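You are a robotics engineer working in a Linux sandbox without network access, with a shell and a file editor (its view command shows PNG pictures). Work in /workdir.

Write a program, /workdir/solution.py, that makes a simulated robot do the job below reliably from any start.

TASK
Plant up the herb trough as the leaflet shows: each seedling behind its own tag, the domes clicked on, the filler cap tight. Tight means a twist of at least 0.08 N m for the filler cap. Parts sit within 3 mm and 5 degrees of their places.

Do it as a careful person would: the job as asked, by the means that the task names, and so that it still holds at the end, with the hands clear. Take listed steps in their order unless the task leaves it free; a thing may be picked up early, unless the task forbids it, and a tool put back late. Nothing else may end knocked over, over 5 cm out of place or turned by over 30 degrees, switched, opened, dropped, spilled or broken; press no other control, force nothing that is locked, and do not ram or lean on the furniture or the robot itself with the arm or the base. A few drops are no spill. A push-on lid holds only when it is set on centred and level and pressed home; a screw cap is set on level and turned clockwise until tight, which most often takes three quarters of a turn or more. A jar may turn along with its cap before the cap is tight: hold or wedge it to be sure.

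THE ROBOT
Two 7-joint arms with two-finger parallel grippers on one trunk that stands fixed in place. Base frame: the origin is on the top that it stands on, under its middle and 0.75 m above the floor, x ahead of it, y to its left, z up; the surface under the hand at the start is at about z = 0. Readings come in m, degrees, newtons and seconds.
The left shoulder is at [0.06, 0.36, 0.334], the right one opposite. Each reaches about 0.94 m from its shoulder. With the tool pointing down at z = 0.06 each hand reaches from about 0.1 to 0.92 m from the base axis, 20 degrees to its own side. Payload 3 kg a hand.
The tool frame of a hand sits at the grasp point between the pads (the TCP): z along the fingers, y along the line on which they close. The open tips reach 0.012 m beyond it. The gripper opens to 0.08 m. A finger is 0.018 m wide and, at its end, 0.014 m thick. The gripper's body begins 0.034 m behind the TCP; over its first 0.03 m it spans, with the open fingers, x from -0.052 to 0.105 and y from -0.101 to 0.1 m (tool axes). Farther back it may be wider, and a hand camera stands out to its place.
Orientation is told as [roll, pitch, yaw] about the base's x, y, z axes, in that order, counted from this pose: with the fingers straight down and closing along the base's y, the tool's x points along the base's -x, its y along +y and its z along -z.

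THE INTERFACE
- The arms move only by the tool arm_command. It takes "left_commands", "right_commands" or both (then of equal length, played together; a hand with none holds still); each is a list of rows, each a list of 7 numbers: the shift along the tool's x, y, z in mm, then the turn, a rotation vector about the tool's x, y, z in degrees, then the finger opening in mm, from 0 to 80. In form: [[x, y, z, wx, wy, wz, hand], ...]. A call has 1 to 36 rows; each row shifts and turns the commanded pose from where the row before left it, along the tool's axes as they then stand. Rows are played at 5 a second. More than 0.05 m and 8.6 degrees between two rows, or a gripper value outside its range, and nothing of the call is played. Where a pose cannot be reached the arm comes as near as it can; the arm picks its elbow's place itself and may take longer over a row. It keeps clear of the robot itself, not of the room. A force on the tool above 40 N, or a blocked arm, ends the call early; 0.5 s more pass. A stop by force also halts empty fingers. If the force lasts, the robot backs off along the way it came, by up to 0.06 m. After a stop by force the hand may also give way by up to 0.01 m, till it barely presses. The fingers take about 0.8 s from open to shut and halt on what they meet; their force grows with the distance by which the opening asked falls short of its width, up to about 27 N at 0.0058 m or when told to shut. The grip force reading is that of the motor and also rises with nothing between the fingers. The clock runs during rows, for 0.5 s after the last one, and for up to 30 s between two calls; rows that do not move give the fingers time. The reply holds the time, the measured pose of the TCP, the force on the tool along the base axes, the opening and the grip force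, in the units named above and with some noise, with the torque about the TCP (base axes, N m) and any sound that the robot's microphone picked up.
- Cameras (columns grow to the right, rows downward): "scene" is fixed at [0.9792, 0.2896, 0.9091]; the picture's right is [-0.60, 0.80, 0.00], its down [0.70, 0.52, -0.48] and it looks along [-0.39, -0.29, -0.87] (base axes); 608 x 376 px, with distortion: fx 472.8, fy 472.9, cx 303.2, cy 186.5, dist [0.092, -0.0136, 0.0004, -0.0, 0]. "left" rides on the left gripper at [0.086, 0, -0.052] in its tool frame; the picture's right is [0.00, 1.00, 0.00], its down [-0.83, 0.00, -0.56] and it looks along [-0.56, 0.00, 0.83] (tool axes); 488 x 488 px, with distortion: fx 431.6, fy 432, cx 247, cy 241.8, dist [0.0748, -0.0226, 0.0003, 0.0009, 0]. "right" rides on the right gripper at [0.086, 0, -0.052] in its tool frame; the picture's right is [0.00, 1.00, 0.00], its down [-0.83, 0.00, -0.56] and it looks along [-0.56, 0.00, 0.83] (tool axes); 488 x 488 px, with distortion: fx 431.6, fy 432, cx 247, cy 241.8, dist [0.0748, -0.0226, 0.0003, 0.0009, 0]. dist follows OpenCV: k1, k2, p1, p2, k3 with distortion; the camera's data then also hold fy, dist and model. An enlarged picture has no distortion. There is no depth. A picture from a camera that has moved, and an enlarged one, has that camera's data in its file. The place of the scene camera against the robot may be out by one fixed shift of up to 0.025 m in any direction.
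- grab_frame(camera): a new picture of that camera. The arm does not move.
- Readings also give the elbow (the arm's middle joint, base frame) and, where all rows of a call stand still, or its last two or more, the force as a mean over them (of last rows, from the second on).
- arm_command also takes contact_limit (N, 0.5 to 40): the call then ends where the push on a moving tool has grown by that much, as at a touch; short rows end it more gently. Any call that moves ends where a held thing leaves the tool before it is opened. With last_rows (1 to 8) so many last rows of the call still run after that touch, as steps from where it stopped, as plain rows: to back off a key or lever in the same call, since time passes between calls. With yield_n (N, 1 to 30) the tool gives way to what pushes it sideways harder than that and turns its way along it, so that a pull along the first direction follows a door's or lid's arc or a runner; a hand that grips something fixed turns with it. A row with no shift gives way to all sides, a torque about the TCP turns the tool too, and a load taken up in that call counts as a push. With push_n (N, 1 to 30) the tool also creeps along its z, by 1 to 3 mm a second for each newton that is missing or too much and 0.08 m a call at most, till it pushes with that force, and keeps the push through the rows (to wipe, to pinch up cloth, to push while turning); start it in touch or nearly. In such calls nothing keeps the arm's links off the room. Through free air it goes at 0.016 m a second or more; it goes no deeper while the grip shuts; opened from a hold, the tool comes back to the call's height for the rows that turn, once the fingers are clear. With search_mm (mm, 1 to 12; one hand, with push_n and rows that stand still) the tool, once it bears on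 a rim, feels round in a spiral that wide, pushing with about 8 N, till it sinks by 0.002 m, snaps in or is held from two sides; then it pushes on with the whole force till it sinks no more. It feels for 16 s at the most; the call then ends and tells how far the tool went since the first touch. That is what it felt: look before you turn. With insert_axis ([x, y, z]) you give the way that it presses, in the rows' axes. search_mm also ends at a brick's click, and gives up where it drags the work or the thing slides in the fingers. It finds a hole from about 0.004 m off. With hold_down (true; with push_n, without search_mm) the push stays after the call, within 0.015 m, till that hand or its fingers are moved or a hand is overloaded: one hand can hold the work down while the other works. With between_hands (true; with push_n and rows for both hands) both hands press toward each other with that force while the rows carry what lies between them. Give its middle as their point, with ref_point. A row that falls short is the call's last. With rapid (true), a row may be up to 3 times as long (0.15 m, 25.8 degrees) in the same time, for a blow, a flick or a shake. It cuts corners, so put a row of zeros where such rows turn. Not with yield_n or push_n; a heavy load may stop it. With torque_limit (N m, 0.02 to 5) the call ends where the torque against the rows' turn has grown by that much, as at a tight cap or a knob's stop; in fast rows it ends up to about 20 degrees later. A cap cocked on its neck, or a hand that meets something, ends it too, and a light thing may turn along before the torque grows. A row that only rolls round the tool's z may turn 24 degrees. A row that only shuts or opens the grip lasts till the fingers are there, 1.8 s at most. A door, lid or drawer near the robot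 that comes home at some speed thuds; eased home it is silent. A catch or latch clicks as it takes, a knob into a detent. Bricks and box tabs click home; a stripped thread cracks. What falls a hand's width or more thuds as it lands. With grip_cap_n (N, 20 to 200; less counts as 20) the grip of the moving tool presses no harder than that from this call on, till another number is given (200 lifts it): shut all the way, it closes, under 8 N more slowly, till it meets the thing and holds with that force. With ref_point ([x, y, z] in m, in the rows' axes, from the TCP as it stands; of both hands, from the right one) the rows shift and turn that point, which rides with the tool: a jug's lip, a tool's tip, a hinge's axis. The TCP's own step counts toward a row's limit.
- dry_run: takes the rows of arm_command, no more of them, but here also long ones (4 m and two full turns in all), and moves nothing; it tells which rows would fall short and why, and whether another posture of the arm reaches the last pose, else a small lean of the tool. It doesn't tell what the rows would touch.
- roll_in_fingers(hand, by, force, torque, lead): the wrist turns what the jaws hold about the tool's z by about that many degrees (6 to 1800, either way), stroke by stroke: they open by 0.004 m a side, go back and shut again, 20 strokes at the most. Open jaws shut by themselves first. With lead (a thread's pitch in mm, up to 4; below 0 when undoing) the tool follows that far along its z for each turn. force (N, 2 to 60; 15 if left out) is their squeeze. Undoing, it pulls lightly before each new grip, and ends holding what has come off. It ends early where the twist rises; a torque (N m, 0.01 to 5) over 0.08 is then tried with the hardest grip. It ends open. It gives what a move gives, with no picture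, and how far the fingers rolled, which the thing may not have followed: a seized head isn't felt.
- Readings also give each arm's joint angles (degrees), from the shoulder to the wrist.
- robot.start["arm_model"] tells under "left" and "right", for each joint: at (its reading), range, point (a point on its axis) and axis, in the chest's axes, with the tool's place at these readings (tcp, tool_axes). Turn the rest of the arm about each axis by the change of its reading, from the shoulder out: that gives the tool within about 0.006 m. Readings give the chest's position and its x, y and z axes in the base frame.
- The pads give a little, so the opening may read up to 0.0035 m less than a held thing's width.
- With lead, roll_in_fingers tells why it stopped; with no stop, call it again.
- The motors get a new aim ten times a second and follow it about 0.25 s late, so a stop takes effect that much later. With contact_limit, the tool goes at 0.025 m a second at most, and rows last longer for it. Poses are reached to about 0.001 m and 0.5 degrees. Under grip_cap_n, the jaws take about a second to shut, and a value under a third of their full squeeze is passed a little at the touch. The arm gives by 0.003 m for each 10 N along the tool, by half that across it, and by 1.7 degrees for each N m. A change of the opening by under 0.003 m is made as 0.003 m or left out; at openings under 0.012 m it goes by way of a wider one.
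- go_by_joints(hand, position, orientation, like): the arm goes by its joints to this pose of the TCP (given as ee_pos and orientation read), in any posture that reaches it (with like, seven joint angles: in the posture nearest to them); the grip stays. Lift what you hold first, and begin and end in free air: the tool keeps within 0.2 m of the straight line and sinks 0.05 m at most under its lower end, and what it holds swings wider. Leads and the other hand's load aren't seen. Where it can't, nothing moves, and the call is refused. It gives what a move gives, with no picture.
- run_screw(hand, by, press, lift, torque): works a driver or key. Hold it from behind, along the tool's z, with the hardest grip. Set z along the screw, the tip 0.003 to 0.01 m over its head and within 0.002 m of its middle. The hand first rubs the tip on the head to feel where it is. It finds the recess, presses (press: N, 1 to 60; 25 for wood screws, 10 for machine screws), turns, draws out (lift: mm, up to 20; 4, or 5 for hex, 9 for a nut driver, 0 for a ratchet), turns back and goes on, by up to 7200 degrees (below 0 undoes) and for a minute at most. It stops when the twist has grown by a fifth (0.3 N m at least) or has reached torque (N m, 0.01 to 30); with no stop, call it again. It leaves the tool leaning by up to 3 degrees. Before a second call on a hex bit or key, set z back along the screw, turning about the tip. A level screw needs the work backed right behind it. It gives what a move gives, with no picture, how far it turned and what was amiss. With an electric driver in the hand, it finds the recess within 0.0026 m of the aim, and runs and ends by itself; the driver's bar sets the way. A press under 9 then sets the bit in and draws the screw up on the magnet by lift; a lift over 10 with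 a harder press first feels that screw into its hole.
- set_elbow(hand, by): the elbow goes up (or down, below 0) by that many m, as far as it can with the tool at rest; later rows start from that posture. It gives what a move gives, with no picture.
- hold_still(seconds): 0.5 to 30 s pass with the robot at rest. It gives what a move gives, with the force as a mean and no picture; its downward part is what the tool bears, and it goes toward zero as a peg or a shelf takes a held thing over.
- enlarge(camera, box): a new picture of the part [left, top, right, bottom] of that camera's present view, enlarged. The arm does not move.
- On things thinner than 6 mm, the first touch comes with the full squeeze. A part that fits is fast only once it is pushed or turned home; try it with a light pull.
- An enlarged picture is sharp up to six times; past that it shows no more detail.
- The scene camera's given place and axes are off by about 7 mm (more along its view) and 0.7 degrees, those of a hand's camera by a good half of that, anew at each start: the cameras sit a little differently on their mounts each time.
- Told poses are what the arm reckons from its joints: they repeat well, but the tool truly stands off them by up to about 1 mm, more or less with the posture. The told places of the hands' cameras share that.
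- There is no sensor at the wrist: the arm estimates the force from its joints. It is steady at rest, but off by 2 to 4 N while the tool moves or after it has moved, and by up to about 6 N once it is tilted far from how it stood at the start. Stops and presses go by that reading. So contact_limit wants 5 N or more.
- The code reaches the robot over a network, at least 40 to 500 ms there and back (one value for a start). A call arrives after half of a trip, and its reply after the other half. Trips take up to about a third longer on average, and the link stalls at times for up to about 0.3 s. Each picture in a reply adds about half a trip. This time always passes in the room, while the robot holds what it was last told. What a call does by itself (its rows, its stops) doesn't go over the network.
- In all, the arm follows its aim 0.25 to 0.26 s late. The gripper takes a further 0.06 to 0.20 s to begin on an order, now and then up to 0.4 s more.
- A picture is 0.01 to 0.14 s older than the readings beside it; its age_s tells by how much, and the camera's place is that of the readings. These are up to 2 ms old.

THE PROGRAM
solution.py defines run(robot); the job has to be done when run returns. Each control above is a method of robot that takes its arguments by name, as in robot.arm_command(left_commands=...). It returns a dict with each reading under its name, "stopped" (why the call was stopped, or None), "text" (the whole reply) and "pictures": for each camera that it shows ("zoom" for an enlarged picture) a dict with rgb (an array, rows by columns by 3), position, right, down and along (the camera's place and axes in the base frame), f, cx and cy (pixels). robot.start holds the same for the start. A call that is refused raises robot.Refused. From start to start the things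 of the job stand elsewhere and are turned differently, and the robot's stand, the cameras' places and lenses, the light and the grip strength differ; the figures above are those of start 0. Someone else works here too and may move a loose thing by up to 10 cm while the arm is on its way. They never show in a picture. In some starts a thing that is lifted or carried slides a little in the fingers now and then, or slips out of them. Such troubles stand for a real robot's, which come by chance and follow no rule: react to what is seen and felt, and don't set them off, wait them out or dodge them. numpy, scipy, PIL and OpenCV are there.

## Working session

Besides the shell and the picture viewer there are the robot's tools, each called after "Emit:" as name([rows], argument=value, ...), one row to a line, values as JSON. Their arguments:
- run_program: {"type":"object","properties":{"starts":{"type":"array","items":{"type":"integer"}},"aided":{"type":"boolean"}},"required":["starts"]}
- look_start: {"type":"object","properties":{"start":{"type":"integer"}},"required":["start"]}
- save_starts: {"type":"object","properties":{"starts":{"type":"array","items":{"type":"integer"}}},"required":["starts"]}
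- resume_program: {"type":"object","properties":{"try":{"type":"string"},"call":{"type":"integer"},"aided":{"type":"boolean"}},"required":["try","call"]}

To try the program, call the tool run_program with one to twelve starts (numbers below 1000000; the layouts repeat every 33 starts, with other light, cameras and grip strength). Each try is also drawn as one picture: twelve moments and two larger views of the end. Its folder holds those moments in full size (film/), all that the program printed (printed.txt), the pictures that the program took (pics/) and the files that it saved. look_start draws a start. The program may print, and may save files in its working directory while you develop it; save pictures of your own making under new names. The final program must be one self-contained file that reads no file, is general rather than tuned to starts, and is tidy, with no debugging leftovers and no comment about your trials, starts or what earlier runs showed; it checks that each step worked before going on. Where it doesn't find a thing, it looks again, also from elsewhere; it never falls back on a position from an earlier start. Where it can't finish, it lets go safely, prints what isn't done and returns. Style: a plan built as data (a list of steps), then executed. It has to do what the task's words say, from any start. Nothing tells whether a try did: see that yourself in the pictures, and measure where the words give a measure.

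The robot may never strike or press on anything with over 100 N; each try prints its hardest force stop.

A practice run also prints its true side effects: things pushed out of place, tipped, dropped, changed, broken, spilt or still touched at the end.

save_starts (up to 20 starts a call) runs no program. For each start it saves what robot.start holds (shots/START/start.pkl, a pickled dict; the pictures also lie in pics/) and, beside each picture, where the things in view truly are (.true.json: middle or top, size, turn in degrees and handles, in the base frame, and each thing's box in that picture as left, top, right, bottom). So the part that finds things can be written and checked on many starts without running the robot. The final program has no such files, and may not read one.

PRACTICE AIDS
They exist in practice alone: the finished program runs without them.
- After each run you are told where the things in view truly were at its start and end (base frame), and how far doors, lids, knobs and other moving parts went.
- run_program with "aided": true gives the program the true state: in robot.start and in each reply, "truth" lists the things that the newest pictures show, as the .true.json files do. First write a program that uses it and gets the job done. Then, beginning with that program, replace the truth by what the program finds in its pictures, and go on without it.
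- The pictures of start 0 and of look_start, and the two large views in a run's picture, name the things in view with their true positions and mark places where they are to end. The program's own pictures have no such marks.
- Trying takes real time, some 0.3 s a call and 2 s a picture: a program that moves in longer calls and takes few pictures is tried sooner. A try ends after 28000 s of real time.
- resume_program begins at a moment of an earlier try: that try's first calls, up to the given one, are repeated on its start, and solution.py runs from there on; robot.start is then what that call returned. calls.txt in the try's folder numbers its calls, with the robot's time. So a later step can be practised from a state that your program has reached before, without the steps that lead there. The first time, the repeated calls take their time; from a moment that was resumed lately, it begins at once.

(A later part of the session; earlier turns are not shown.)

```bash
cd /workdir && cat src/d_arm.py
```

```text
# ---------------------------------------------------------------- arms

WRIST_MIDDLE = {"left": -45.0, "right": 45.0}
WRIST_SWING = 150.0
UPPER_ARM, FOREARM = 326.6, 392.8
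STRETCH = (235.0, 712.0)  # least and greatest distance from the shoulder to the wrist
TALL = 170.0  # things above this height may get in the way of the forearm
GIVE = 0.45  # mm that the arm gives for each newton along the tool
BODY = ([(-23, -104, -110), (23, 104, -32)], [(-54, -20, -110), (-23, 20, -43)],
        [(23, -23, -110), (113, 23, -46)], [(84, -23, -46), (107, 23, -38)],
        [(-65, -65, -290), (65, 65, -110)])  # boxes round the gripper, the camera and the wrist
BODY_CORNERS = np.vstack([box(*np.transpose(each)) for each in BODY])


def finger_points(width, side, margin):
    y = np.array([-margin, 14 + margin, 25 + margin]) + width / 2
    return np.vstack([box((-9 - margin, 9 + margin), side * y[:2], (12 + margin,)),
                      box((-11 - margin, 11 + margin), side * y[::2], (-22, -34))])


def hand_boxes(width):
    """Low and high corners of boxes round the fingers and the hand's body (tool frame)."""
    y = width / 2
    fingers = [np.sort([(-9, side * y, top), (9, side * (y + thick), bottom)], axis=0)
               for side in (-1, 1) for thick, top, bottom in ((14, 12, -6), (19, -6, -14),
                                                              (25, -14, -34))]
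    return [*fingers, *BODY]


def clearance(pose, boxes, obstacles):
    """Least distance from these boxes of a hand at that pose to the obstacles, up to 30 mm."""
    boxes, points = np.array(boxes)[..., None], carry(inv(pose), obstacles).T.copy()
    near = (points > boxes.min(axis=(0, 1)) - 30) & (points < boxes.max(axis=(0, 1)) + 30)
    points = points.compress(near.all(axis=0), axis=1)
    gaps = (np.maximum(low - points, points - high) for low, high in boxes)
    return min((norm(gap.clip(0, None), axis=0) + gap.max(axis=0).clip(None, 0)).min(initial=30.0)
               for gap in gaps)


class Arm:
    """One arm with its gripper and camera."""

    def __init__(self, robot, side):
        self.robot, self.side = robot, side
        self.load, self.grasp = None, None  # the held thing, and its pose in the tool frame
        self.hold, self.origin = None, None  # how it is held, and where it may be put back
        self.read(robot.start)
        self.opening = 80.0
        self.shoulder = 1000 * np.add(robot.start["chest position"],
                                      robot.start["arm_model"][side]["point"][0])
        self.rest = shift(400, 1.55 * self.shoulder[1], 360) @ DOWN
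        self.mount = inv(self.pose) @ camera_pose(robot.start["pictures"][side])
        self.trim = None  # how the camera truly sits against its told place

    def arrive(self, pose):
        self.pose = pose
        if self.load:
            self.load.pose = pose @ self.grasp

    def read(self, reply):
        roll, pitch, yaw = reply[self.side + "_orientation"]
        self.arrive(shift(*(1000 * np.array(reply[self.side + "_ee_pos"])))
                    @ turn(z=yaw) @ turn(y=pitch) @ turn(x=roll) @ DOWN)
        self.joints = np.array(reply[self.side + "_joint angles"])
        self.force = np.array(reply[self.side + "_contact_force"])
        self.width = 1000 * reply[self.side + "_grip_width"]
        self.stopped = reply["stopped"] or ""
        self.text = reply["text"]

    def fingers(self, margin):
        return [Solid(carry(self.pose, finger_points(self.width, side, margin)))
                for side in (-1, 1)]

    def look(self, *other_fingers):
        picture = self.robot.grab_frame(camera=self.side)["pictures"][self.side]
        self.arrive(camera_pose(picture) @ inv(self.mount))
        margin, trim = (7.0, np.eye(4)) if self.trim is None else (0.7, self.trim)
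        return View(picture, trim, [*self.fingers(margin), *other_fingers])

    def above(self, pose):
        return self.pose[2, 3] - pose[2, 3]

    def azimuth(self, pose):
        return heading(pose[:3, 3] - self.shoulder)

    def facing(self, place, yaw, pitch, distance):
        """The tool pose from which the camera looks at that place."""
        tool = turn(z=yaw) @ turn(y=pitch) @ DOWN
        return shift(*(place[:3, 3] - carry(tool @ self.mount, [0, 0, distance]))) @ tool

    def wrist(self, pose):
        """Where the wrist's middle joint is."""
        axis, homeward = pose[:3, 2], (self.shoulder - pose[:3, 3]) * (1, 1, 0)
        aside = homeward - (homeward @ axis) * axis
        return carry(pose, [0, 0, -207]) + 88 * aside / norm(aside)

    def elbow_room(self, pose, obstacles):
        """Least distance from the arm's middle line, elbow up, to tall things, up to 190 mm."""
        wrist = self.wrist(pose)
        way = wrist - self.shoulder
        along = way * (UPPER_ARM ** 2 - FOREARM ** 2 + way @ way) / (2 * way @ way)
        up = np.cross(np.cross(way, (0, 0, 1)), way)
        rise = np.sqrt(max(UPPER_ARM ** 2 - along @ along, 0))
        elbow = self.shoulder + along + rise * up / norm(up)
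        line = np.vstack([np.linspace(self.shoulder, elbow, 8)[3:], np.linspace(elbow, wrist, 10)])
        return cdist(line, obstacles[obstacles[:, 2] > TALL]).min(initial=190.0)

    def wrist_turn(self, pose):
        """Roughly how far the last joint stands from the middle of its range."""
        return wrapped(yaw_of(pose @ DOWN) - self.azimuth(pose) - WRIST_MIDDLE[self.side])

    def strain(self, pose):
        """0 for a pose that is easy to reach, 1 or more at the arm's limits."""
        to_shoulder = self.shoulder - carry(pose, [0, 0, -207])
        along = to_shoulder @ pose[:3, 2]
        stretch = np.hypot(along, norm(to_shoulder - along * pose[:3, 2]) - 88)
        return max(abs(2 * (stretch - STRETCH[0]) / np.ptp(STRETCH) - 1) ** 4,
                   (self.wrist_turn(pose) / WRIST_SWING) ** 2)

    def between(self, start, goal, step, ease=False):
        """Poses on the way to the goal, turning the way round that the wrist allows."""
        leans = [lean_and_yaw(pose @ DOWN)[0] for pose in (start, goal)]
        yaws = [self.wrist_turn(pose) + self.azimuth(pose) + WRIST_MIDDLE[self.side]
                for pose in (start, goal)]
        way = goal[:3, 3] - start[:3, 3]
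        angle = abs(yaws[1] - yaws[0]) + norm(leans[1] - leans[0])
        rows = max(norm(way) / step, angle / min(8.0, step), 1e-3)
        shares = np.linspace(0, 1, int(np.ceil(rows * (np.pi / 2 if ease else 1))) + 1)[1:]
        if ease:
            shares = (1 - np.cos(np.pi * shares)) / 2
        return [shift(*(start[:3, 3] + s * way)) @ turn(*(leans[0] + s * (leans[1] - leans[0])))
                @ turn(z=yaws[0] + s * (yaws[1] - yaws[0])) @ DOWN for s in shares]

    def route(self, goals, step, ease=False):
        """Poses through the goals, ending on the arm's raster of whole mm and half degrees."""
        way, angles = (goals[-1] - self.pose)[:3, 3], turn_of(goals[-1] @ inv(self.pose))
        whole = np.r_[way.round(), (2 * angles).round() / 2]
        poses = [self.pose]
        for goal in [*goals[:-1], nudged(self.pose, whole)]:
            poses += self.between(poses[-1], goal, step, ease)
        return poses[1:]

    def commands(self, start, poses):
        steps = [inv(a) @ b for a, b in zip([start, *poses], poses)]
        rows = [np.r_[step[:3, 3], turn_of(step), self.opening].tolist() for step in steps]
        return {self.side + "_commands": rows}

    def can_reach(self, *goals):
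        poses = [self.pose]
        for goal in goals:
            poses += self.between(poses[-1], goal, 40.0)[::-3][::-1]
        return "fall short" not in self.robot.dry_run(**self.commands(self.pose, poses[1:]))["text"]

    def play(self, poses, **options):
        """Goes through these poses, until something stops the arm."""
        poses = [self.pose, *poses]
        for first in range(0, len(poses) - 1, 36):
            commands = self.commands(poses[first], poses[first + 1:first + 37])
            self.read(self.robot.arm_command(**commands, **options))
            if self.stopped:
                break

    def move(self, *goals):
        """Moves through free air."""
        for _ in range(2):
            route = self.route(goals, 30.0 if self.load else 45.0, ease=True)
            self.play(route + route[-1:])
            goals, off = goals[-1:], inv(self.pose) @ goals[-1]
            if self.stopped or norm(off[:3, 3]) > 20 or norm(turn_of(off)) > 6:
                raise Trouble(self.stopped or f"the {self.side} hand fell short of its goal")
            if norm(off[:3, 3]) < 5 and norm(turn_of(off)) < 2:
                break

    def untwist(self, obstacles):
        """Brings a wandering elbow back up, if there is room for the tool to dip meanwhile."""
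        base, shoulder, twist, *rest = map(float, self.joints)
        dips = [shift(z=-drop) @ self.pose for drop in span(0, twist ** 2 / 90, 25)]
        if abs(twist) > 25 and all(
                dip[2, 3] > 80 and clearance(dip, hand_boxes(80), obstacles) > 20 for dip in dips):
            angles = Rotation.from_matrix((self.pose @ DOWN)[:3, :3]).as_euler("xyz", degrees=True)
            with suppress(self.robot.Refused):
                self.read(self.robot.go_by_joints(
                    hand=self.side, position=(self.pose[:3, 3] / 1000).tolist(),
                    orientation=angles.tolist(), like=[base + twist, shoulder, 0.0, *rest]))

    def lower(self, goal, step, limit):
        """Moves slowly, and tells whether a push of so many newtons ended the move."""
        self.play(self.route([goal], step), contact_limit=limit)
        return bool(self.stopped)

    def jiggle(self, reach, swing, force):
        """Presses lightly while circling and twisting a little, so that a part finds its way in."""
        shares = np.linspace(0, 1, 36)
        sizes = np.minimum(1.3 * shares, 5 * (1 - shares))
        self.play([self.pose @ shift(size * reach * np.cos(angle), size * reach * np.sin(angle))
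                   @ turn(z=size * swing * np.sin(0.6 * angle))
                   for size, angle in zip(sizes, 7 * np.pi * shares)], push_n=force)

    def roll(self, **options):
        """Turns what is held in the fingers, and gives the angle."""
        reply = self.robot.roll_in_fingers(hand=self.side, **options)
        self.read(reply)
        self.opening = min(self.width, 80.0)
        return reply.get("fingers rolled", 0.0)

    def grip(self, opening):
        self.opening = float(opening)
        self.play([self.pose] * 3)
        if self.stopped:
            self.play([self.pose] * 3)

    def pinch(self, width):
        """Closes lightly on a soft thing of that width.

        The jaws squeeze hard if asked for much less than the width, and make small changes only
        by chance, so they are asked for a little less again and again until they bear on it.
        """
        for less in np.linspace(0.85, 2.8, 13):
            for self.opening in (width + 3.0, float(width - less)):
                self.play([self.pose])
            if width - 4.5 < self.width < width - 1.95:
                self.grip(self.width + 0.6)
                if width - 4.5 < self.width < width - 1.85:
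                    break
```

```bash
cd /workdir && sed -n 1,400p src/e_job.py
```

```text
# ---------------------------------------------------------------- the job

@dataclass(frozen=True)
class Hold:
    """A way of taking a part between the fingers."""
    at: tuple  # the point on the part down to which the fingertips reach
    openings: tuple  # of the fingers, as they come and as they let go
    widths: tuple  # least and greatest opening that is read while the part is held
    leans: tuple = (0,)  # the tool's tilts on the part, about the line on which the fingers close
    spins: tuple = ()  # the tool's yaws on the part; none for a round part, which takes any
    bite: float = 7.0  # how far leaning fingers reach past the part's axis
    twist: float = 0.0  # the tool's turn about its own axis after that

    def tool(self, spin, lean):
        """The tool's pose on the part."""
        rise = self.bite * np.cos(np.radians(lean)) + 9 * abs(np.sin(np.radians(lean)))
        return (shift(*self.at) @ shift(z=rise) @ turn(z=spin) @ turn(y=lean)
                @ shift(z=12 - self.bite) @ turn(z=self.twist) @ DOWN)


@dataclass(frozen=True)
class Handling:
    """How a sort of part is taken and set in."""
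    fasten: object  # the Job method that takes it the last stretch into its seat
    depth: float  # how far it sinks past what stands around its seat
    play: float  # how far off its foot may be as it enters
    fitting: Hold  # for setting it in
    shifting: tuple = ()  # holds for moving it to a better place
    passing: Hold = None  # for picking it up fallen and passing it to the other hand


@dataclass(frozen=True)
class Step:
    """One part to be fitted."""
    part: str
    seat: tuple  # where it belongs: on the deck, or for the deck on the trough
    handling: Handling


@dataclass
class Grip:
    """A chosen way of taking a thing."""
    arm: Arm
    thing: Thing
    hold: Hold
    grasp: np.ndarray  # the thing's pose in the tool frame


LOOKOUTS = (  # rounds of the survey: the camera's distance and slant, and the places to look at
    (500, 0, ((500, -140), (390, -330), (520, -450), (470, 110), (510, 290))),
    (500, 0, ((270, -420), (640, -300), (380, -130), (620, -80))),
    (400, -20, ((590, 120), (590, 300), (420, 200), (560, 440))),
    (400, -20, ((520, -620), (550, -400), (550, -200), (550, -10))),
    (500, 0, ((300, 100), (300, 350), (660, 200), (660, -500))),
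)
ROUND_VIEWS = ((0, 55, 260), (75, 0, 230), (-75, 0, 230), (0, 20, 340))  # yaw, pitch, distance
SLANTS = (0, -10, 10, -20, 20, -30, 30, -40, -55)
ALL_ROUND = tuple(range(0, 360, 15))
POKE = Hold((0, 0, 0), (0, 0), (0, 0), (0, -15, 15, 35), ALL_ROUND, bite=0)  # with shut fingers
BIASES = (0.0, 0.0, 1.3, -1.3)
ATTEMPTS = 7


class Job:
    def __init__(self, robot):
        self.robot, self.scene = robot, Scene()
        self.troubles = (Trouble, robot.Refused, ValueError, cv2.error)
        self.arms = [Arm(robot, side) for side in ("left", "right")]
        self.shunned = []  # tool poses at which a grip has failed in this step

    # ---- getting about

    def travel(self, arm, goal):
        """Goes up, across at the lowest height that clears all things, and down to the goal."""
        boxes = hand_boxes(arm.opening if not arm.load else arm.width)
        if arm.load:
            corners = carry(arm.grasp, arm.load.shape.corners)
            boxes.append([corners.min(axis=0), corners.max(axis=0)])
        obstacles = self.scene.obstacles(arm.load)
        if not arm.load:
            arm.untwist(obstacles)
        lowest = min(arm.pose[2, 3], goal[2, 3])
        for height in np.arange(lowest, max(lowest, 420) + 1, 15):
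            start, end = (at_height(pose, max(height, pose[2, 3])) for pose in (arm.pose, goal))
            if all(clearance(pose, boxes, obstacles) > 16 and arm.elbow_room(pose, obstacles) > 100
                   for pose in [start] + arm.between(start, end, 20.0)):
                break
        arm.move(start, end, goal)

    def call_on(self, arm):
        """Takes any other arm out of this one's way."""
        for other in self.arms:
            if other is not arm and apart(other.pose, other.rest) > 30:
                self.travel(other, other.rest)
        return arm

    def nearest_arm(self, pose):
        """The nearest arm; one with an empty hand and a calibrated camera is preferred."""
        return min(self.arms, key=lambda arm: (
            bool(arm.load), norm(pose[:3, 3] - arm.shoulder) + 200 * (arm.trim is None)))

    # ---- looking

    def view_from(self, arm, poses):
        """Takes a picture from the first of these poses that is clear and well within reach."""
        obstacles = self.scene.obstacles()
        pose = min(poses, key=lambda pose: (
            clearance(pose, hand_boxes(80), obstacles) < 25 or arm.elbow_room(pose, obstacles) < 90,
            max(arm.strain(pose), 0.82)))
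        arm.opening = 80.0
        self.travel(self.call_on(arm), pose)
        return arm.look()

    def view_from_above(self, place, distance, slant=0):
        arm, ground = self.nearest_arm(place), at_height(place, 0)
        pitch = tilt_of(arm.mount) + slant
        return self.view_from(arm, [
            arm.facing(ground, arm.azimuth(ground), pitch + more, distance + extra)
            for extra in (0, 60, 120) for more in SLANTS if slant + more >= -40])

    def views_round(self, arm, place):
        """Pictures of a place from several sides."""
        for aside, pitch, distance in ROUND_VIEWS:
            yaws = [arm.azimuth(place) + share * (aside + WRIST_MIDDLE[arm.side] / 3)
                    for share in (1, 0.7, 0.4)]
            yield self.view_from(arm, [arm.facing(place, yaw, max(pitch + slant, -15), distance)
                                       for slant in SLANTS for yaw in yaws])

    def survey(self, wanted):
        """Looks over the table, from more and more places, until these things are found."""
        for distance, slant, places in LOOKOUTS:
            if any(thing.pose is None for thing in wanted):
                self.scene.take_in(*[self.view_from_above(shift(*place), distance, slant)
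                                     for place in places])

    def locate(self, thing):
        """Makes sure of a thing's place from straight above it; searches for it if it is gone."""
        self.scene.phantoms.clear()
        for _ in range(6):
            self.survey([thing])
            last = thing.pose
            if last is None:
                break
            for distance, slant in ((310 + thing.shape.radius / 2, 0), (420, -20), (500, 0)):
                view = self.view_from_above(last, distance, slant)
                if thing in self.scene.take_in(view):
                    break
            else:
                thing.pose, view = last, None
            if apart(thing.pose, last) < 30:
                if self.inspect(thing, view):
                    return
                self.scene.phantoms.append(middle_of(thing))
                thing.pose = None
        raise Trouble(f"the {thing.kind.name} is not to be seen")

    def inspect(self, thing, view):
        """Whether the thing is there, given the picture that showed it from above, if any did.

        One that rests askew is measured from several sides, since one view can't tell its tilt.
        """
        views = [view] if view else []
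        if askew(thing):
            views = list(self.views_round(self.nearest_arm(thing.pose), shift(*middle_of(thing))))
            sighting = fit_from_all_sides(views, thing.shape, thing.pose,
                                          self.scene.known(thing, self.scene.trough))
            painted = sum(bears_paint(each, sighting.pose, thing.kind) for each in views)
            mistaken = any(other.shape is thing.shape and other.state == "seated"
                           and clash(sighting, thing.kind, other) for other in self.scene.known())
            if sighting.score < (0.65 if thing.shape is DOME else 0.45) or painted < 2 or mistaken:
                return False
            thing.pose = sighting.pose
        if views and thing.shape is CAP:
            thing.pose = ends_told_apart(views, thing.pose)
        return bool(views)

    def locate_trough(self):
        """Makes sure of the trough's place; the side with the emblem faces away from the robot."""
        trough, deck = self.scene.trough, self.scene.deck
        if deck.state == "seated":
            with suppress(Strayed):
                return self.sight_deck(self.view_from_above(deck.pose, 340))
        trough.state = "loose"
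        self.locate(trough)
        trough.pose = shift(*trough.pose[:2, 3]) @ turn(z=yaw_of(trough.pose) % 180)
        trough.state = "fixed"
        if deck.state == "seated":
            self.scene.move_deck(trough.pose @ shift(z=DECK_LEVEL))
            self.sight_deck(self.view_from_above(deck.pose, 340), reach=16)

    def calibrate(self, arm):
        """Finds how the camera sits on its mount, from views of the deck from several sides."""
        deck = self.scene.deck
        others = self.scene.known(deck, self.scene.trough)
        sightings = [fit_afresh(view, DECK, deck.pose, leeway(15, 1), others, reach=16)
                     for view in self.views_round(arm, deck.pose)]
        sightings = [sighting for sighting in sightings if sighting.score > 0.7]
        if len(sightings) < 3:
            raise Trouble("the deck is not where it was")
        arm.trim, pose = camera_trim(sightings)
        self.scene.move_deck(pose)

    def sight_deck(self, view, reach=7):
        """Refreshes the seated deck's place from a close view."""
        deck, prior = self.scene.deck, leeway((3, 3, 0.4), (0.15, 0.15, 1.5))
        others = self.scene.known(deck, self.scene.trough)
        sighting = max((fit(view, DECK, deck.pose, prior, others, within) for within in (0, reach)),
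                       key=score_of)
        if sighting.score < 0.5:
            raise Strayed("the trough is not where it was")
        self.scene.move_deck(sighting.pose)

    def sight_load(self, arm, view):
        """Refreshes how the held thing sits in the fingers.

        A small thing that hangs from them can only slide down; others may swing as well.
        """
        def fit_from(pose, slides, swing):
            pivot = arm.pose[:3, 3] - pose[:3, 3]
            return fit(view, shape, pose, leeway(slides, (0.5, swing, 0.5), arm.pose, pivot))

        thing = arm.load
        hanging = thing.kind.small and tilt_of(thing.pose) < 10
        shape = {SEEDLING: PINCHED, DOME: KNOB if hanging else DOME}.get(thing.shape, thing.shape)
        best = fit_from(thing.pose, (0.3, 0.7, 0.8), 0.4)
        if best.score < 0.85:
            swings = (0,) if hanging else both_ways(0, 4, 9, 15)
            slips = [shift(z=-drop) @ arm.pose @ turn(y=swing) @ arm.grasp
                     for drop in (-3, 0, 3, 6, 9) for swing in swings]
            slips.sort(key=lambda pose: Outline(view, shape, pose, ()).slide(1.5))
            slipped = max((fit_from(pose, (0.3, 0.5, 2), 0.4 + max(swings) / 10)
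                           for pose in slips[-3:]), key=score_of)
            if slipped.score > best.score + 0.1 + swing_between(slipped.pose, best.pose) / 100:
                best = slipped
        leafless = hanging and best.score < 0.6 and own_paint(view, best.pose, thing.kind) < 0.04
        if arm.width < 1 or (shape is PINCHED and (best.score < 0.35 or leafless)):
            on_deck = thing.kind.small and over_trough(thing.pose[:3, 3], self.scene.trough.pose)
            thing.pose = thing.shape.laid(thing.pose, DECK_LEVEL if on_deck else FLOOR)
            thing.state, arm.load = "loose", None
            raise Trouble(f"the {thing.kind.name} has slipped out of the fingers")
        if best.score > 0.35:
            thing.pose, arm.grasp = best.pose, inv(arm.pose) @ best.pose

    # ---- choosing a grip

    def merit(self, arm, tool, opening, around):
        """How well the arm can work at that pose among these obstacles; -inf if not at all."""
        body, tips = (carry(tool, points)[:, 2].min() for points in (
            BODY_CORNERS, box((-9, 9), both_ways(opening / 2 + 14), (12,))))
        tilt, wrist = tilt_of(tool @ DOWN), arm.wrist(tool)
        if tilt > 78 or body < 16 or tips < -4 or wrist[2] < 110:
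            return -np.inf
        strain = max(arm.strain(tool), arm.strain(shift(z=50) @ tool))
        failures = sum(apart(pose, tool) < 8 and norm(turn_of(inv(pose) @ tool)) < 20
                       for pose in self.shunned)
        if strain > 1.3 or failures > 1:
            return -np.inf
        room = min(clearance(pose, hand_boxes(opening), around)
                   for pose in (tool, tool @ shift(z=-25), tool @ shift(z=-55), shift(z=40) @ tool))
        elbow_room = arm.elbow_room(tool, around)
        if room < 0 or elbow_room < 76 or np.any(norm(around - wrist, axis=1) < 60):
            return -np.inf
        return (min(room, 4 + room / 5) + elbow_room / 15 - 3 * strain - 4 * failures - tilt / 15
                - max(50 - body, 0) / 10 - norm(tool[:3, 3] - arm.shoulder) / 150)

    def around(self, thing, pose):
        """The obstacles that matter in handling the thing at that pose."""
        points = self.scene.obstacles(thing)
        points = points[(norm(points - pose[:3, 3], axis=1) < 420) | (points[:, 2] > TALL)]
        support = points[:, 2] < thing.shape.lowest(pose) + 5
        points[support, 2] -= 7  # the fingertips may touch what it rests on
        return points

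    def approaches(self, arm, thing, pose, tools, opening):
        """These tool poses on the thing, as (merit, pose in the base frame)."""
        around = self.around(thing, pose)
        return [(self.merit(arm, pose @ tool, opening, around), pose @ tool) for tool in tools]

    def choose(self, thing, hold, targets=()):
        """A grip on the thing, and the pose at one of the targets to which it can be taken."""
        options = []
        for arm, lean in itertools.product(self.arms, hold.leans):
            tools = [hold.tool(spin, lean) for spin in hold.spins or level_spins(thing.pose)]
            picks = self.approaches(arm, thing, thing.pose, tools, hold.openings[0])
            if arm.trim is None or max(merit for merit, _ in picks) == -np.inf:
                continue
            pairs = [] if targets else list(zip(picks, picks))
            for target in targets:
                tools = [hold.tool(spin, lean) for spin in hold.spins or level_spins(target)]
                places = self.approaches(arm, thing, target, tools, hold.openings[1])
                pairs += zip(picks, places) if hold.spins else itertools.product(picks, places)
            options += [(a + b + min(a, b) - apart(pick, place) / 100, arm, lean, pick, place)
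                        for (a, pick), (b, place) in pairs if a + b > -np.inf]
        reached = {}
        for _, arm, lean, pick, place in sorted(options, key=lambda option: -option[0]):
            for tool in (pick, place):
                if id(tool) not in reached:
                    reached[id(tool)] = self.call_on(arm).can_reach(shift(z=70) @ tool, tool)
                if not reached[id(tool)]:
                    break
            else:
                if not hold.spins:
                    thing.pose = pick @ inv(hold.tool(0, lean))
                grasp = inv(pick) @ thing.pose
                return Grip(arm, thing, hold, grasp), place @ grasp
        raise OutOfReach(f"the {thing.kind.name} is out of reach")

    # ---- picking and setting down

    def close_on(self, grip, *other_fingers):
        """Comes at the thing along the fingers, looking twice on the way, and takes it."""
        arm, thing, hold = grip.arm, grip.thing, grip.hold
        self.shunned.append(thing.pose @ inv(grip.grasp))
        arm.opening = float(hold.openings[0])
        self.travel(arm, thing.pose @ inv(grip.grasp) @ shift(z=-55))
        for back in (24, 0):
            sighting = self.scene.follow(arm.look(*other_fingers), thing)
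            if sighting.score > 0.5:
                thing.pose = settled(sighting, thing.pose, hold)
            elif sighting.outline.seen > 0.3 and not (askew(thing) and sighting.score > 0.35):
                raise Trouble(f"the {thing.kind.name} is not where it was")
            goal = thing.pose @ inv(grip.grasp)
            x, y, z = carry(inv(goal), arm.pose[:3, 3])
            if np.hypot(x, y) > 2.5:
                arm.move(goal @ shift(z=z))
            if arm.lower(goal @ shift(z=-back), 4.0, 8):
                if carry(inv(goal), arm.pose[:3, 3])[2] < -5:
                    raise Trouble(f"the hand met something on its way to the {thing.kind.name}")
                arm.move(shift(z=1) @ arm.pose)
        if thing.shape is SEEDLING:
            arm.pinch(2 * SEEDLING.corners[:, 0].max())
        else:
            arm.grip(0)
            if arm.width > hold.widths[1]:
                arm.play([arm.pose @ shift(z=-3)] * 4)  # frees fingertips that bear on something
        if not hold.widths[0] < arm.width < hold.widths[1]:
            arm.grip(hold.openings[0])
            raise Trouble(f"the fingers did not close on the {thing.kind.name}")
        self.shunned.pop()
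        self.scene.vacate(thing)
        arm.load, arm.hold, thing.state = thing, hold, "held"
        arm.origin = None if askew(thing) and tilt_of(thing.pose) < 45 else thing.pose
        arm.grasp = shift(*carry(inv(arm.pose), goal[:3, 3]) * (1, 0, 1)) @ grip.grasp

    def pick(self, grip):
        arm = grip.arm
        self.close_on(grip)
        arm.lower(shift(z=22) @ arm.pose, 4.0, 30)
        arm.move(shift(z=23) @ arm.pose)
        self.sight_load(arm, arm.look())

    def let_go(self, arm, rise=60):
        """Opens the fingers and draws the hand straight up."""
        arm.grip(arm.hold.openings[1])
        arm.load.pose, arm.load.state, arm.load = arm.pose @ arm.grasp, "loose", None
        arm.move(shift(z=rise) @ arm.pose)

    def set_down(self, arm, target):
        """Puts the held thing on the ground at that pose."""
        self.travel(self.call_on(arm), shift(z=35) @ target @ inv(arm.grasp))
        for _ in range(2):
            self.sight_load(arm, arm.look())
            arm.move(shift(z=10) @ target @ inv(arm.grasp))
        arm.lower(shift(z=-FLOOR - 1) @ target @ inv(arm.grasp), 1.0, 6)
        self.let_go(arm, 80)

    def hand_over(self, giver, hold):
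        """Offers the held thing to the other hand, which takes it in that hold."""
        thing, taker = giver.load, next(arm for arm in self.arms if arm is not giver)
        side, angle = np.sign(giver.shoulder[1]), 180 - tilt_of(giver.grasp)
        meeting = shift(520, np.clip(giver.pose[1, 3], -180, 180), 250)
        self.travel(giver, meeting @ turn(x=-side * angle / 2) @ turn(z=-side * 90) @ DOWN)
        self.sight_load(giver, giver.look())
        tool = min((hold.tool(spin, 0) for spin in hold.spins or (90, -90)),
                   key=lambda tool: abs(yaw_of(thing.pose @ tool @ DOWN)))
        taker.opening = float(hold.openings[0])
        self.travel(taker, thing.pose @ tool @ shift(z=-130))
        if not hold.spins:
            thing.pose = thing.pose @ tool @ inv(hold.tool(0, 0))
            tool = hold.tool(0, 0)
        self.close_on(Grip(taker, thing, hold, inv(tool)), *giver.fingers(2.0))
        taker.origin, giver.load = None, None
        giver.grip(giver.hold.openings[0])
        giver.move(giver.pose @ shift(z=-90))
        self.sight_load(taker, taker.look())
        return self.call_on(taker)

    def best_turn(self, arm, targets):
        """One of the targets, turned about its axis as suits the hand that holds the thing."""
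        spins = (0, 180) if arm.hold.spins else ALL_ROUND
        tools = [turn(z=spin) @ inv(arm.grasp) for spin in spins]
        places = [place for target in targets
                  for place in self.approaches(arm, arm.load, target, tools, arm.hold.openings[1])]
        for merit, place in sorted(places, key=lambda place: -place[0]):
            if merit > -np.inf and arm.can_reach(shift(z=70) @ place, place):
                return place @ arm.grasp
        raise Trouble(f"the place for the {arm.load.kind.name} is out of reach")
```

```bash
cd /workdir && sed -n 401,780p src/e_job.py
```

```text
    def put_back(self, arm):
        """Sets the held thing down where it was, if it rested well there, or on a free spot."""
        if arm.origin is None:
            arm.origin = self.best_turn(arm, self.scene.free_spots(arm.load))
        self.set_down(arm, arm.origin)

    def ease(self, thing, pose, hold):
        """How well the thing could be taken from above in that hold if it lay at that pose."""
        tools = sorted((hold.tool(spin, lean) for lean in hold.leans
                        for spin in hold.spins or level_spins(pose)),
                       key=lambda tool: tilt_of(pose @ tool @ DOWN))[:10]
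        return max(merit for arm in self.arms
                   for merit, _ in self.approaches(arm, thing, pose, tools, hold.openings[0]))

    def better_rests(self, thing, hold):
        """Lists of poses on free spots: standing ones, then lying ones that suit that hold."""
        shape, spots = thing.shape, self.scene.free_spots(thing)
        if spots and not thing.kind.standing:
            yield spots
        stances = [shape.fallen, turn(x=180)] if shape is CAP else [shape.fallen]
        for stance in stances if spots and askew(thing) else ():
            lying = shape.laid(stance @ shift(*-shape.middle), 0)
            poses = [spot @ turn(z=yaw) @ lying for spot in spots for yaw in ALL_ROUND[::2]]
            poses.sort(key=lambda at: apart(at, thing.pose) / 200 - self.ease(thing, at, hold))
            yield poses[:14]
            yield poses[:60]

    def ways_out(self, thing, holds):
        """Directions in which a fallen thing would get to where it could be taken."""
        tried = set()
        for way in self.scene.free_ways(thing) if tilt_of(thing.pose) > 65 else ():
            goal, course = shift(*way) @ thing.pose, round(heading(way))
            if (course not in tried and all(apart(goal, other) > 12 for other in self.shunned)
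                    and any(self.ease(thing, goal, hold) > -np.inf for hold in holds)):
                self.shunned.append(goal)
                tried.add(course)
                yield way / norm(way)

    def coax(self, thing, way):
        """Moves a fallen thing a little that way with the shut fingers.

        They push it from behind where they have room, and else roll or drag it by its top.
        """
        def worth(option):
            arm, sunk, start, end = option
            merit = self.merit(arm, start, 0, around)
            return merit if merit == -np.inf else min(merit, self.merit(arm, end, 0, around)) + sunk

        points = carry(thing.pose, thing.shape.skin)
        top = points[points[:, 2] > points[:, 2].max() - 1].mean(axis=0)
        behind, around = ((points - top) @ way).min() - 18, self.around(thing, thing.pose)
        options = [(arm, sunk, *(shift(*top + step * way) @ shift(z=-sunk) @ POKE.tool(spin, lean)
                                 for step in steps))
                   for sunk, steps in ((14, (behind, behind + 60)), (0, (-6, 45)))
                   for arm in self.arms for spin in POKE.spins for lean in POKE.leans]
        arm, sunk, start, end = best = max(options, key=worth)
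        if worth(best) == -np.inf:
            raise OutOfReach(f"the {thing.kind.name} is out of reach")
        arm.opening = 0.0
        self.travel(self.call_on(arm), shift(z=15 + sunk) @ start)
        arm.lower(shift(z=0 if sunk else -2.5 if thing.shape is SEEDLING else -12) @ start, 1.0, 5)
        arm.lower(at_height(end, arm.pose[2, 3] - 0.6), 2.5, 9)
        arm.move(shift(z=60) @ arm.pose)
        thing.pose = shift(*(20 + 2 * sunk) * way) @ thing.pose

    def make_room(self, thing):
        """Moves a thing that can't be taken as it rests, or else the nearest one in its way."""
        near = [other for other in self.scene.known() if other.state == "loose" and other.kind.small
                and other.shape is not other.kind.standing and apart(other.pose, thing.pose) < 140]
        for mover in sorted(near, key=lambda other: apart(other.pose, thing.pose)):
            handling = next(step.handling for step in PLAN if step.part == mover.kind.name)
            for targets, hold in itertools.product(self.better_rests(mover, handling.passing),
                                                   handling.shifting):
                with suppress(OutOfReach):
                    grip, target = self.choose(mover, hold, targets)
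                    self.pick(grip)
                    return self.set_down(grip.arm, target)
            for way in self.ways_out(mover, handling.shifting):
                with suppress(OutOfReach):
                    return self.coax(mover, way)
        self.shunned.clear()
        raise OutOfReach(f"the {thing.kind.name} is out of reach")

    def stand_up(self, thing, handling):
        """Takes a fallen thing with one hand and then, in its hold for fitting, with the other."""
        if not handling.passing or tilt_of(thing.pose) < 45:
            raise OutOfReach(f"the {thing.kind.name} has not fallen over")
        grip, _ = self.choose(thing, handling.passing)
        self.pick(grip)
        return self.hand_over(grip.arm, handling.fitting)

    def fetch(self, thing, step):
        """Gets the thing into a hand, ready to be set in; gives the arm and the seated pose."""
        for _ in range(5):
            with suppress(OutOfReach):
                grip, target = self.choose(thing, step.handling.fitting, [self.seat(step)])
                self.pick(grip)
                return grip.arm, target
            try:
                arm = self.stand_up(thing, step.handling)
                if thing.kind.standing:
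                    return arm, self.best_turn(arm, [self.seat(step)])
                self.put_back(arm)
            except OutOfReach:
                self.make_room(thing)
            self.locate(thing)
        raise OutOfReach(f"the {thing.kind.name} is out of reach")

    # ---- fitting a part

    def pots_at(self, pose):
        return [pot for pot in self.scene.known()
                if pot.shape is POT and pot.state == "seated" and apart(pot.pose, pose) < 10]

    def seat(self, step):
        """The pose in which the step's part belongs; seedlings and domes go by their pot."""
        if step.part == "deck":
            return self.scene.trough.pose @ shift(*step.seat)
        pose = self.scene.deck.pose @ shift(*step.seat)
        for pot in self.pots_at(pose):
            pose[:2, 3] = carry(pot.pose, [0, 0, 48])[:2]
        return pose

    def aim(self, arm, step, spin):
        """Looks at the held part and at its seat, and gives the tool pose that would seat it."""
        view, scene = arm.look(), self.scene
        self.sight_load(arm, view)
        if arm.load is not scene.deck:
            self.sight_deck(view)
        for pot in self.pots_at(self.seat(step)):
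            sighting = fit(view, POT, pot.pose, leeway((1, 1, 0.1), 0.1),
                           scene.known(pot, scene.trough))
            if sighting.score > 0.6 and sighting.outline.seen > 0.25:
                pot.pose = sighting.pose
        return self.seat(step) @ turn(z=spin) @ inv(arm.grasp)

    def set_in(self, arm, step, spin, bias):
        """Brings the held part over its seat and into it, off by the bias along the tool's x."""
        depth, play = step.handling.depth, step.handling.play
        self.travel(arm, shift(z=depth + 25) @ self.seat(step) @ turn(z=spin) @ inv(arm.grasp))
        for _ in range(4):
            goal = self.aim(arm, step, spin) @ shift(x=bias)
            over = shift(z=depth + 5) @ goal
            off = (over @ arm.grasp - arm.load.pose)[:3, 3]
            if norm(off[:2]) < play and norm(off) < 3 and swing_between(over, arm.pose) < 1.2:
                break
            arm.move(over)
        step.handling.fasten(self, arm, goal)

    def rest_in(self, arm, goal):
        """Lowers a part until it rests in its seat."""
        if not arm.lower(shift(z=7) @ goal, 3.0, 7):
            arm.lower(shift(z=-1.5) @ goal, 1.0, 6)
        for reach in (2.5, 4.0):
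            if arm.above(goal) > 2.2:
                arm.jiggle(reach, reach / 3, 6)
        self.expect_at(arm, goal, 3.0)

    def plant(self, arm, goal):
        """Lowers a seedling onto the floor of its pot without pressing it."""
        arm.lower(shift(z=0.5) @ goal, 2.5, 6)
        self.expect_at(arm, goal, 8.0)

    def push_in(self, arm, goal):
        """Pushes a tag's stem down its socket, feeling for the slot if it meets the rim."""
        arm.lower(shift(z=11) @ goal, 0.8, 6)
        if arm.above(goal) > 14:
            arm.play([arm.pose] * 3, push_n=10, search_mm=4)
        self.expect_at(arm, goal, 15.0)
        arm.lower(at_height(arm.pose, goal[2, 3] - 5), 1.2, 14)
        self.expect_at(arm, goal, 8.0)

    def click_on(self, arm, goal):
        """Presses a dome onto its pot, giving way sideways, until it is heard to snap."""
        def touch_down():
            arm.lower(shift(z=-3) @ goal, 1.0, 6)
            if arm.above(goal) > 7:
                arm.jiggle(4.5, 0, 5)

        arm.lower(shift(z=14) @ goal, 4.0, 7)
        self.expect_at(arm, goal, 18.0)
        for press in (touch_down,
                      lambda: arm.play([arm.pose] * 8, push_n=20, yield_n=2),
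                      lambda: arm.play([arm.pose] * 8, push_n=29, yield_n=2),
                      lambda: arm.lower(shift(z=-25) @ arm.pose, 1.0, 34)):
            press()
            if "snap" in arm.text:
                arm.play([shift(z=GIVE * max(arm.force[2], 0.0)) @ arm.pose] * 2)
                return
            self.expect_at(arm, goal, 7.0)
        raise Stuck("the dome did not snap on")

    def screw_on(self, arm, goal):
        """Sets the cap on the neck and turns it until the twist shows that it is tight."""
        arm.lower(shift(z=3) @ goal, 0.8, 6)
        self.expect_at(arm, goal, 7.5)
        turned = arm.roll(by=900, torque=0.14, lead=3)
        if "torque asked" not in arm.stopped:
            turned += arm.roll(by=900, torque=0.14, lead=3)
        if "torque asked" not in arm.stopped or turned < 240:
            arm.roll(by=-900, lead=-3)
            arm.grip(0)
            raise Stuck("the cap did not run down its thread and come tight")

    @staticmethod
    def expect_at(arm, goal, within):
        if arm.above(goal) > within:
            raise Stuck(f"the {arm.load.kind.name} did not go down into its seat")

    def sits(self, view, thing, step):
        """Whether the picture shows the part in its seat."""
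        scene = self.scene
        if thing is scene.deck:
            sighting = fit_afresh(view, DECK, self.seat(step), leeway(4, 2), (), reach=8)
        else:
            self.sight_deck(view)
            sighting = fit(view, thing.shape, self.seat(step), leeway((1, 1, 0.5), 1.5),
                           scene.known(thing, scene.trough))
        level = at_height(upright(sighting.pose), self.seat(step)[2, 3])
        raised = abs(carry(sighting.pose - level, thing.shape.corners)[:, 2]).max()
        paint = own_paint(view, sighting.pose, thing.kind)
        if sighting.score < 0.45 or raised > 2.8 or paint < 0.06:
            return False
        thing.pose, thing.state = level, "seated"
        return True

    def check_seated(self, arm, thing, step):
        if not (self.sits(arm.look(), thing, step)
                or self.sits(self.view_from_above(thing.pose, 300), thing, step)):
            raise Trouble(f"the {thing.kind.name} does not sit in its place")

    def fit_part(self, step):
        """One attempt at a step."""
        scene = self.scene
        spare = [thing for thing in scene.things
                 if thing.kind.name == step.part and thing.state == "loose"]
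        thing = min(spare, key=self.bother)
        if thing is scene.deck:
            self.locate(thing)
        covered = any(over_trough(corner, scene.trough.pose)
                      for corner in carry(scene.deck.pose, DECK.corners))
        for arm in self.arms if covered else [self.nearest_arm(scene.deck.pose)]:
            if arm.trim is None:
                self.calibrate(arm)
        if thing is not scene.deck:
            self.locate(thing)
        elif not covered:
            self.locate_trough()
        arm, target = self.fetch(thing, step)
        spin = yaw_of(inv(self.seat(step)) @ target)
        if thing is scene.deck and covered:
            self.locate_trough()
        for bias in BIASES:
            try:
                self.set_in(self.call_on(arm), step, spin, bias)
                break
            except Stuck as trouble:
                if bias == BIASES[-1]:
                    raise
                print(f"{step.part}: {trouble}")
                arm.move(shift(z=step.handling.depth + 10) @ arm.pose)
                if isinstance(trouble, Strayed):
                    self.locate_trough()
        self.let_go(arm, 130 if thing is scene.deck else 60)
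        self.check_seated(arm, thing, step)

    def bother(self, thing):
        """Ranks like parts: any on the trough, then standing ones, and of these the near ones."""
        if thing.pose is None or thing is self.scene.deck:
            return np.inf
        return (apart(thing.pose, self.scene.deck.pose) + 1000 * (tilt_of(thing.pose) > 45)
                - 2000 * aloft(thing.shape, thing.pose))

    def recover(self):
        """After trouble: gets the hands up and clear, and puts back what is held."""
        for arm in sorted(self.arms, key=lambda arm: bool(arm.load)):
            with suppress(*self.troubles):
                if arm.pose[2, 3] < 300:
                    arm.move(shift(z=50) @ arm.pose if arm.load else arm.pose @ shift(z=-50))
            with suppress(Trouble):
                if arm.load:
                    self.sight_load(arm, arm.look())
            if arm.load:
                self.put_back(arm)

    def carry_out(self, step):
        self.shunned.clear()
        for attempt in range(ATTEMPTS):
            try:
                if attempt:
                    self.recover()
                    if self.scene.deck.state == "seated":
                        self.locate_trough()
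                self.fit_part(step)
                return True
            except self.troubles as trouble:
                print(f"{step.part}: {trouble}")
        with suppress(*self.troubles):
            self.recover()
        return False

    def withdraw(self):
        """Gets the hands clear; what could not be put back is lowered onto whatever is below."""
        for arm in self.arms:
            with suppress(*self.troubles):
                if arm.load:
                    arm.lower(at_height(arm.pose, 0), 4.0, 6)
                    self.let_go(arm)
                self.travel(arm, arm.rest)


def level_spins(pose):
    """The tool's yaws on a round thing; on a fallen one the fingers have to close nearly level."""
    if abs(tilt_of(pose) - 90) > 45:
        return ALL_ROUND
    level = heading(pose[2, :2])
    return [level + side + roll for side in (0, 180) for roll in both_ways(0, 11, 22)]


def settled(sighting, last, hold):
    """A measured pose, without the slight tilt and the spin that a round thing can't show."""
    pose = sighting.pose
    if not hold.spins:
        pose = pose @ turn(z=yaw_of(inv(pose) @ last))
    return upright(pose) if tilt_of(pose) < PLUMB and sighting.shape is not DECK else pose


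# ---------------------------------------------------------------- the plan

DECKS = Handling(Job.rest_in, 6, 0.8, Hold((15, HOLE_Y, 3), (30, 24), (2, 8), spins=(90, -90)))
CAPS = Handling(
    Job.screw_on, 9.2, 0.8, Hold((0, 0, 5.5), (39, 46), (25, 32)),
    [Hold((0, 0, 8), (39, 39), (25, 32), both_ways(0, 20, 40, 140, 160, 180)),
     Hold((0, 0, 11), (39, 39), (25, 32)),
     Hold((0, 0, -1), (39, 39), (25, 32), both_ways(55, 72, 90, 108, 125), bite=4),
     Hold((0, 0, -1), (24, 24), (12, 19), both_ways(90), bite=-6, twist=90)],
    Hold((0, 0, 0), (39, 39), (25, 32), (-110, -130, -142)))
POTS = Handling(
    Job.rest_in, 38.5, 1.5, Hold((0, 0, 45.5), (66, 58), (44, 52.5), both_ways(0, 15, 30)),
    [Hold((0, 0, 45.5), (62, 58), (44, 52.5), both_ways(0, 15, 30, 45)),
     Hold((0, 0, 10), (54, 50), (31, 42), both_ways(60, 75, 90)),
     Hold((0, 0, 17), (50, 50), (33, 43), both_ways(75, 90, 105, 120))],
    Hold((0, 0, 9), (54, 50), (31, 42), (-90, -105, -120, -135)))
SEEDLINGS = Handling(
    Job.plant, 26.5, 1.2, Hold((0, 0, 28.5), (48, 41), (24, 33)),
    [Hold((0, 0, 28.5), (42, 41), (24, 33), both_ways(0, 20, 40)),
     Hold((0, 0, 8), (46, 41), (24, 33), both_ways(60, 75, 90, 110)),
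     Hold((0, 0, 10), (40, 40), (24, 33), both_ways(55, 75, 90, 105, 125), bite=3)],
    Hold((0, 0, 8), (46, 41), (24, 33), (-105, -125)))
TAGS = Handling(
    Job.push_in, 17, 0.7, Hold((0, 0, 24), (20, 12), (0.7, 4.2), spins=(0, 180)),
    [Hold((0, 0, 19), (49, 49), (35, 43), both_ways(45, 60, 75, 90, 105), (90, -90), bite=3),
     Hold((0, 0, -3), (18, 18), (4.5, 10), both_ways(90), (90, -90), bite=3),
     Hold((0, 0, 10), (47, 47), (33, 41), both_ways(90), (90, -90), bite=3, twist=90)],
    Hold((0, 0, -3), (20, 20), (4.5, 10), (-90,), (90, -90), bite=3))
DOMES = Handling(
    Job.click_on, 52, 0.9, Hold((0, 0, 72), (34, 30), (9.5, 16)),
    [Hold((0, 0, 72), (34, 34), (9.5, 16), both_ways(0, 25, 45, 55, 65, 75, 88)),
     Hold((0, 0, 75), (34, 34), (9.5, 16), both_ways(100))],
    Hold((0, 0, 22), (70, 66), (48, 58), (-90, -105, -120)))

PLAN = [
    Step("deck", (0, 0, DECK_LEVEL), DECKS),
    Step("filler cap", (NECK_X, HOLE_Y, 1), CAPS),
    *(Step("pot", (x, HOLE_Y, -38.5), POTS) for x in HOLES.values()),
    *(Step(f"{herb} seedling", (x, HOLE_Y, -12), SEEDLINGS) for herb, x in HOLES.items()),
    *(Step(f"{herb} tag", (x, SOCKET_Y, -9), TAGS) for herb, x in HOLES.items()),
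    *(Step("dome", (x, HOLE_Y, 4), DOMES) for x in HOLES.values()),
]


def run(robot):
    job = Job(robot)
    with suppress(*job.troubles):
        job.survey(job.scene.things)
    left_over = list(itertools.dropwhile(job.carry_out, PLAN))
    job.withdraw()
    print("Not done: " + ", ".join(step.part for step in left_over) if left_over else "All done.")
```

```bash
cd /workdir && cat ed.py && for r in 022 025 032 037 053 056 057 058 059; do grep -H -i "slipped\|leaves\|left the" runs/${r}_*/printed.txt | grep -v "^.*\[" | cut -c1-200; done | head -60
```

```text
A,B,C,D,E=('/workdir/src/'+n for n in ('a_head.py','b_shapes.py','c_vision.py','d_arm.py','e_job.py'))
def sub(path, old, new, count=1):
    s=open(path).read()
    assert old in s, (path, old[:60])
    open(path,'w').write(s.replace(old,new,count))
def cut(path, a, b, new):
    s=open(path).read(); i=s.index(a); j=s.index(b,i) if b else len(s)
    open(path,'w').write(s[:i]+new+s[j:])
runs/022_start2/printed.txt:55 deck: stopped in row 23 (right hand): the held thing left the tool; the commanded pose is now the measured one
runs/025_start14/printed.txt:146 pot: stopped in row 3 (right hand): the held thing left the tool; the commanded pose is now the measured one
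runs/025_start18/printed.txt:187 chive seedling: stopped in row 14 (left hand): the held thing left the tool; the commanded pose is now the measured one
runs/025_start19/printed.txt:158 basil seedling: the basil seedling has slipped out of the fingers
runs/025_start7/printed.txt:37 deck: stopped in row 14 (right hand): the held thing left the tool; the commanded pose is now the measured one
runs/032_start11/printed.txt:43 deck: stopped in row 3 (right hand): the held thing left the tool; the commanded pose is now the measured one
runs/032_start13/printed.txt:95 pot: stopped in row 13 (right hand): the held thing left the tool; the commanded pose is now the measured one
runs/032_start9/printed.txt:340 dome: stopped in row 11 (left hand): the held thing left the tool; the commanded pose is now the measured one
runs/037_start50/printed.txt:39 deck: the deck has slipped out of the fingers
runs/037_start53/printed.txt:45 deck: the deck has slipped out of the fingers
runs/037_start53/printed.txt:371 dome: stopped in row 5 (left hand): the held thing left the tool; the commanded pose is now the measured one
runs/037_start57/printed.txt:119 pot: stopped in row 5 (right hand): the held thing left the tool; the commanded pose is now the measured one
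runs/053_start75/printed.txt:137 pot: stopped in row 4 (right hand): the held thing left the tool; the commanded pose is now the measured one
runs/056_start73/printed.txt:141 pot: stopped in row 10 (right hand): the held thing left the tool; the commanded pose is now the measured one
runs/057_start5901/printed.txt:chive seedling: the chive seedling has slipped out of the fingers
runs/057_start5901/printed.txt:chive tag: the chive tag has slipped out of the fingers
runs/058_start312945/printed.txt:red kale tag: stopped in row 9 (left hand): the held thing left the tool; the commanded pose is now the measured one
runs/059_start390718/printed.txt:pot: stopped in row 13 (right hand): the held thing left the tool; the commanded pose is now the measured one
runs/059_start414533/printed.txt:pot: stopped in row 17 (right hand): the held thing left the tool; the commanded pose is now the measured one
```

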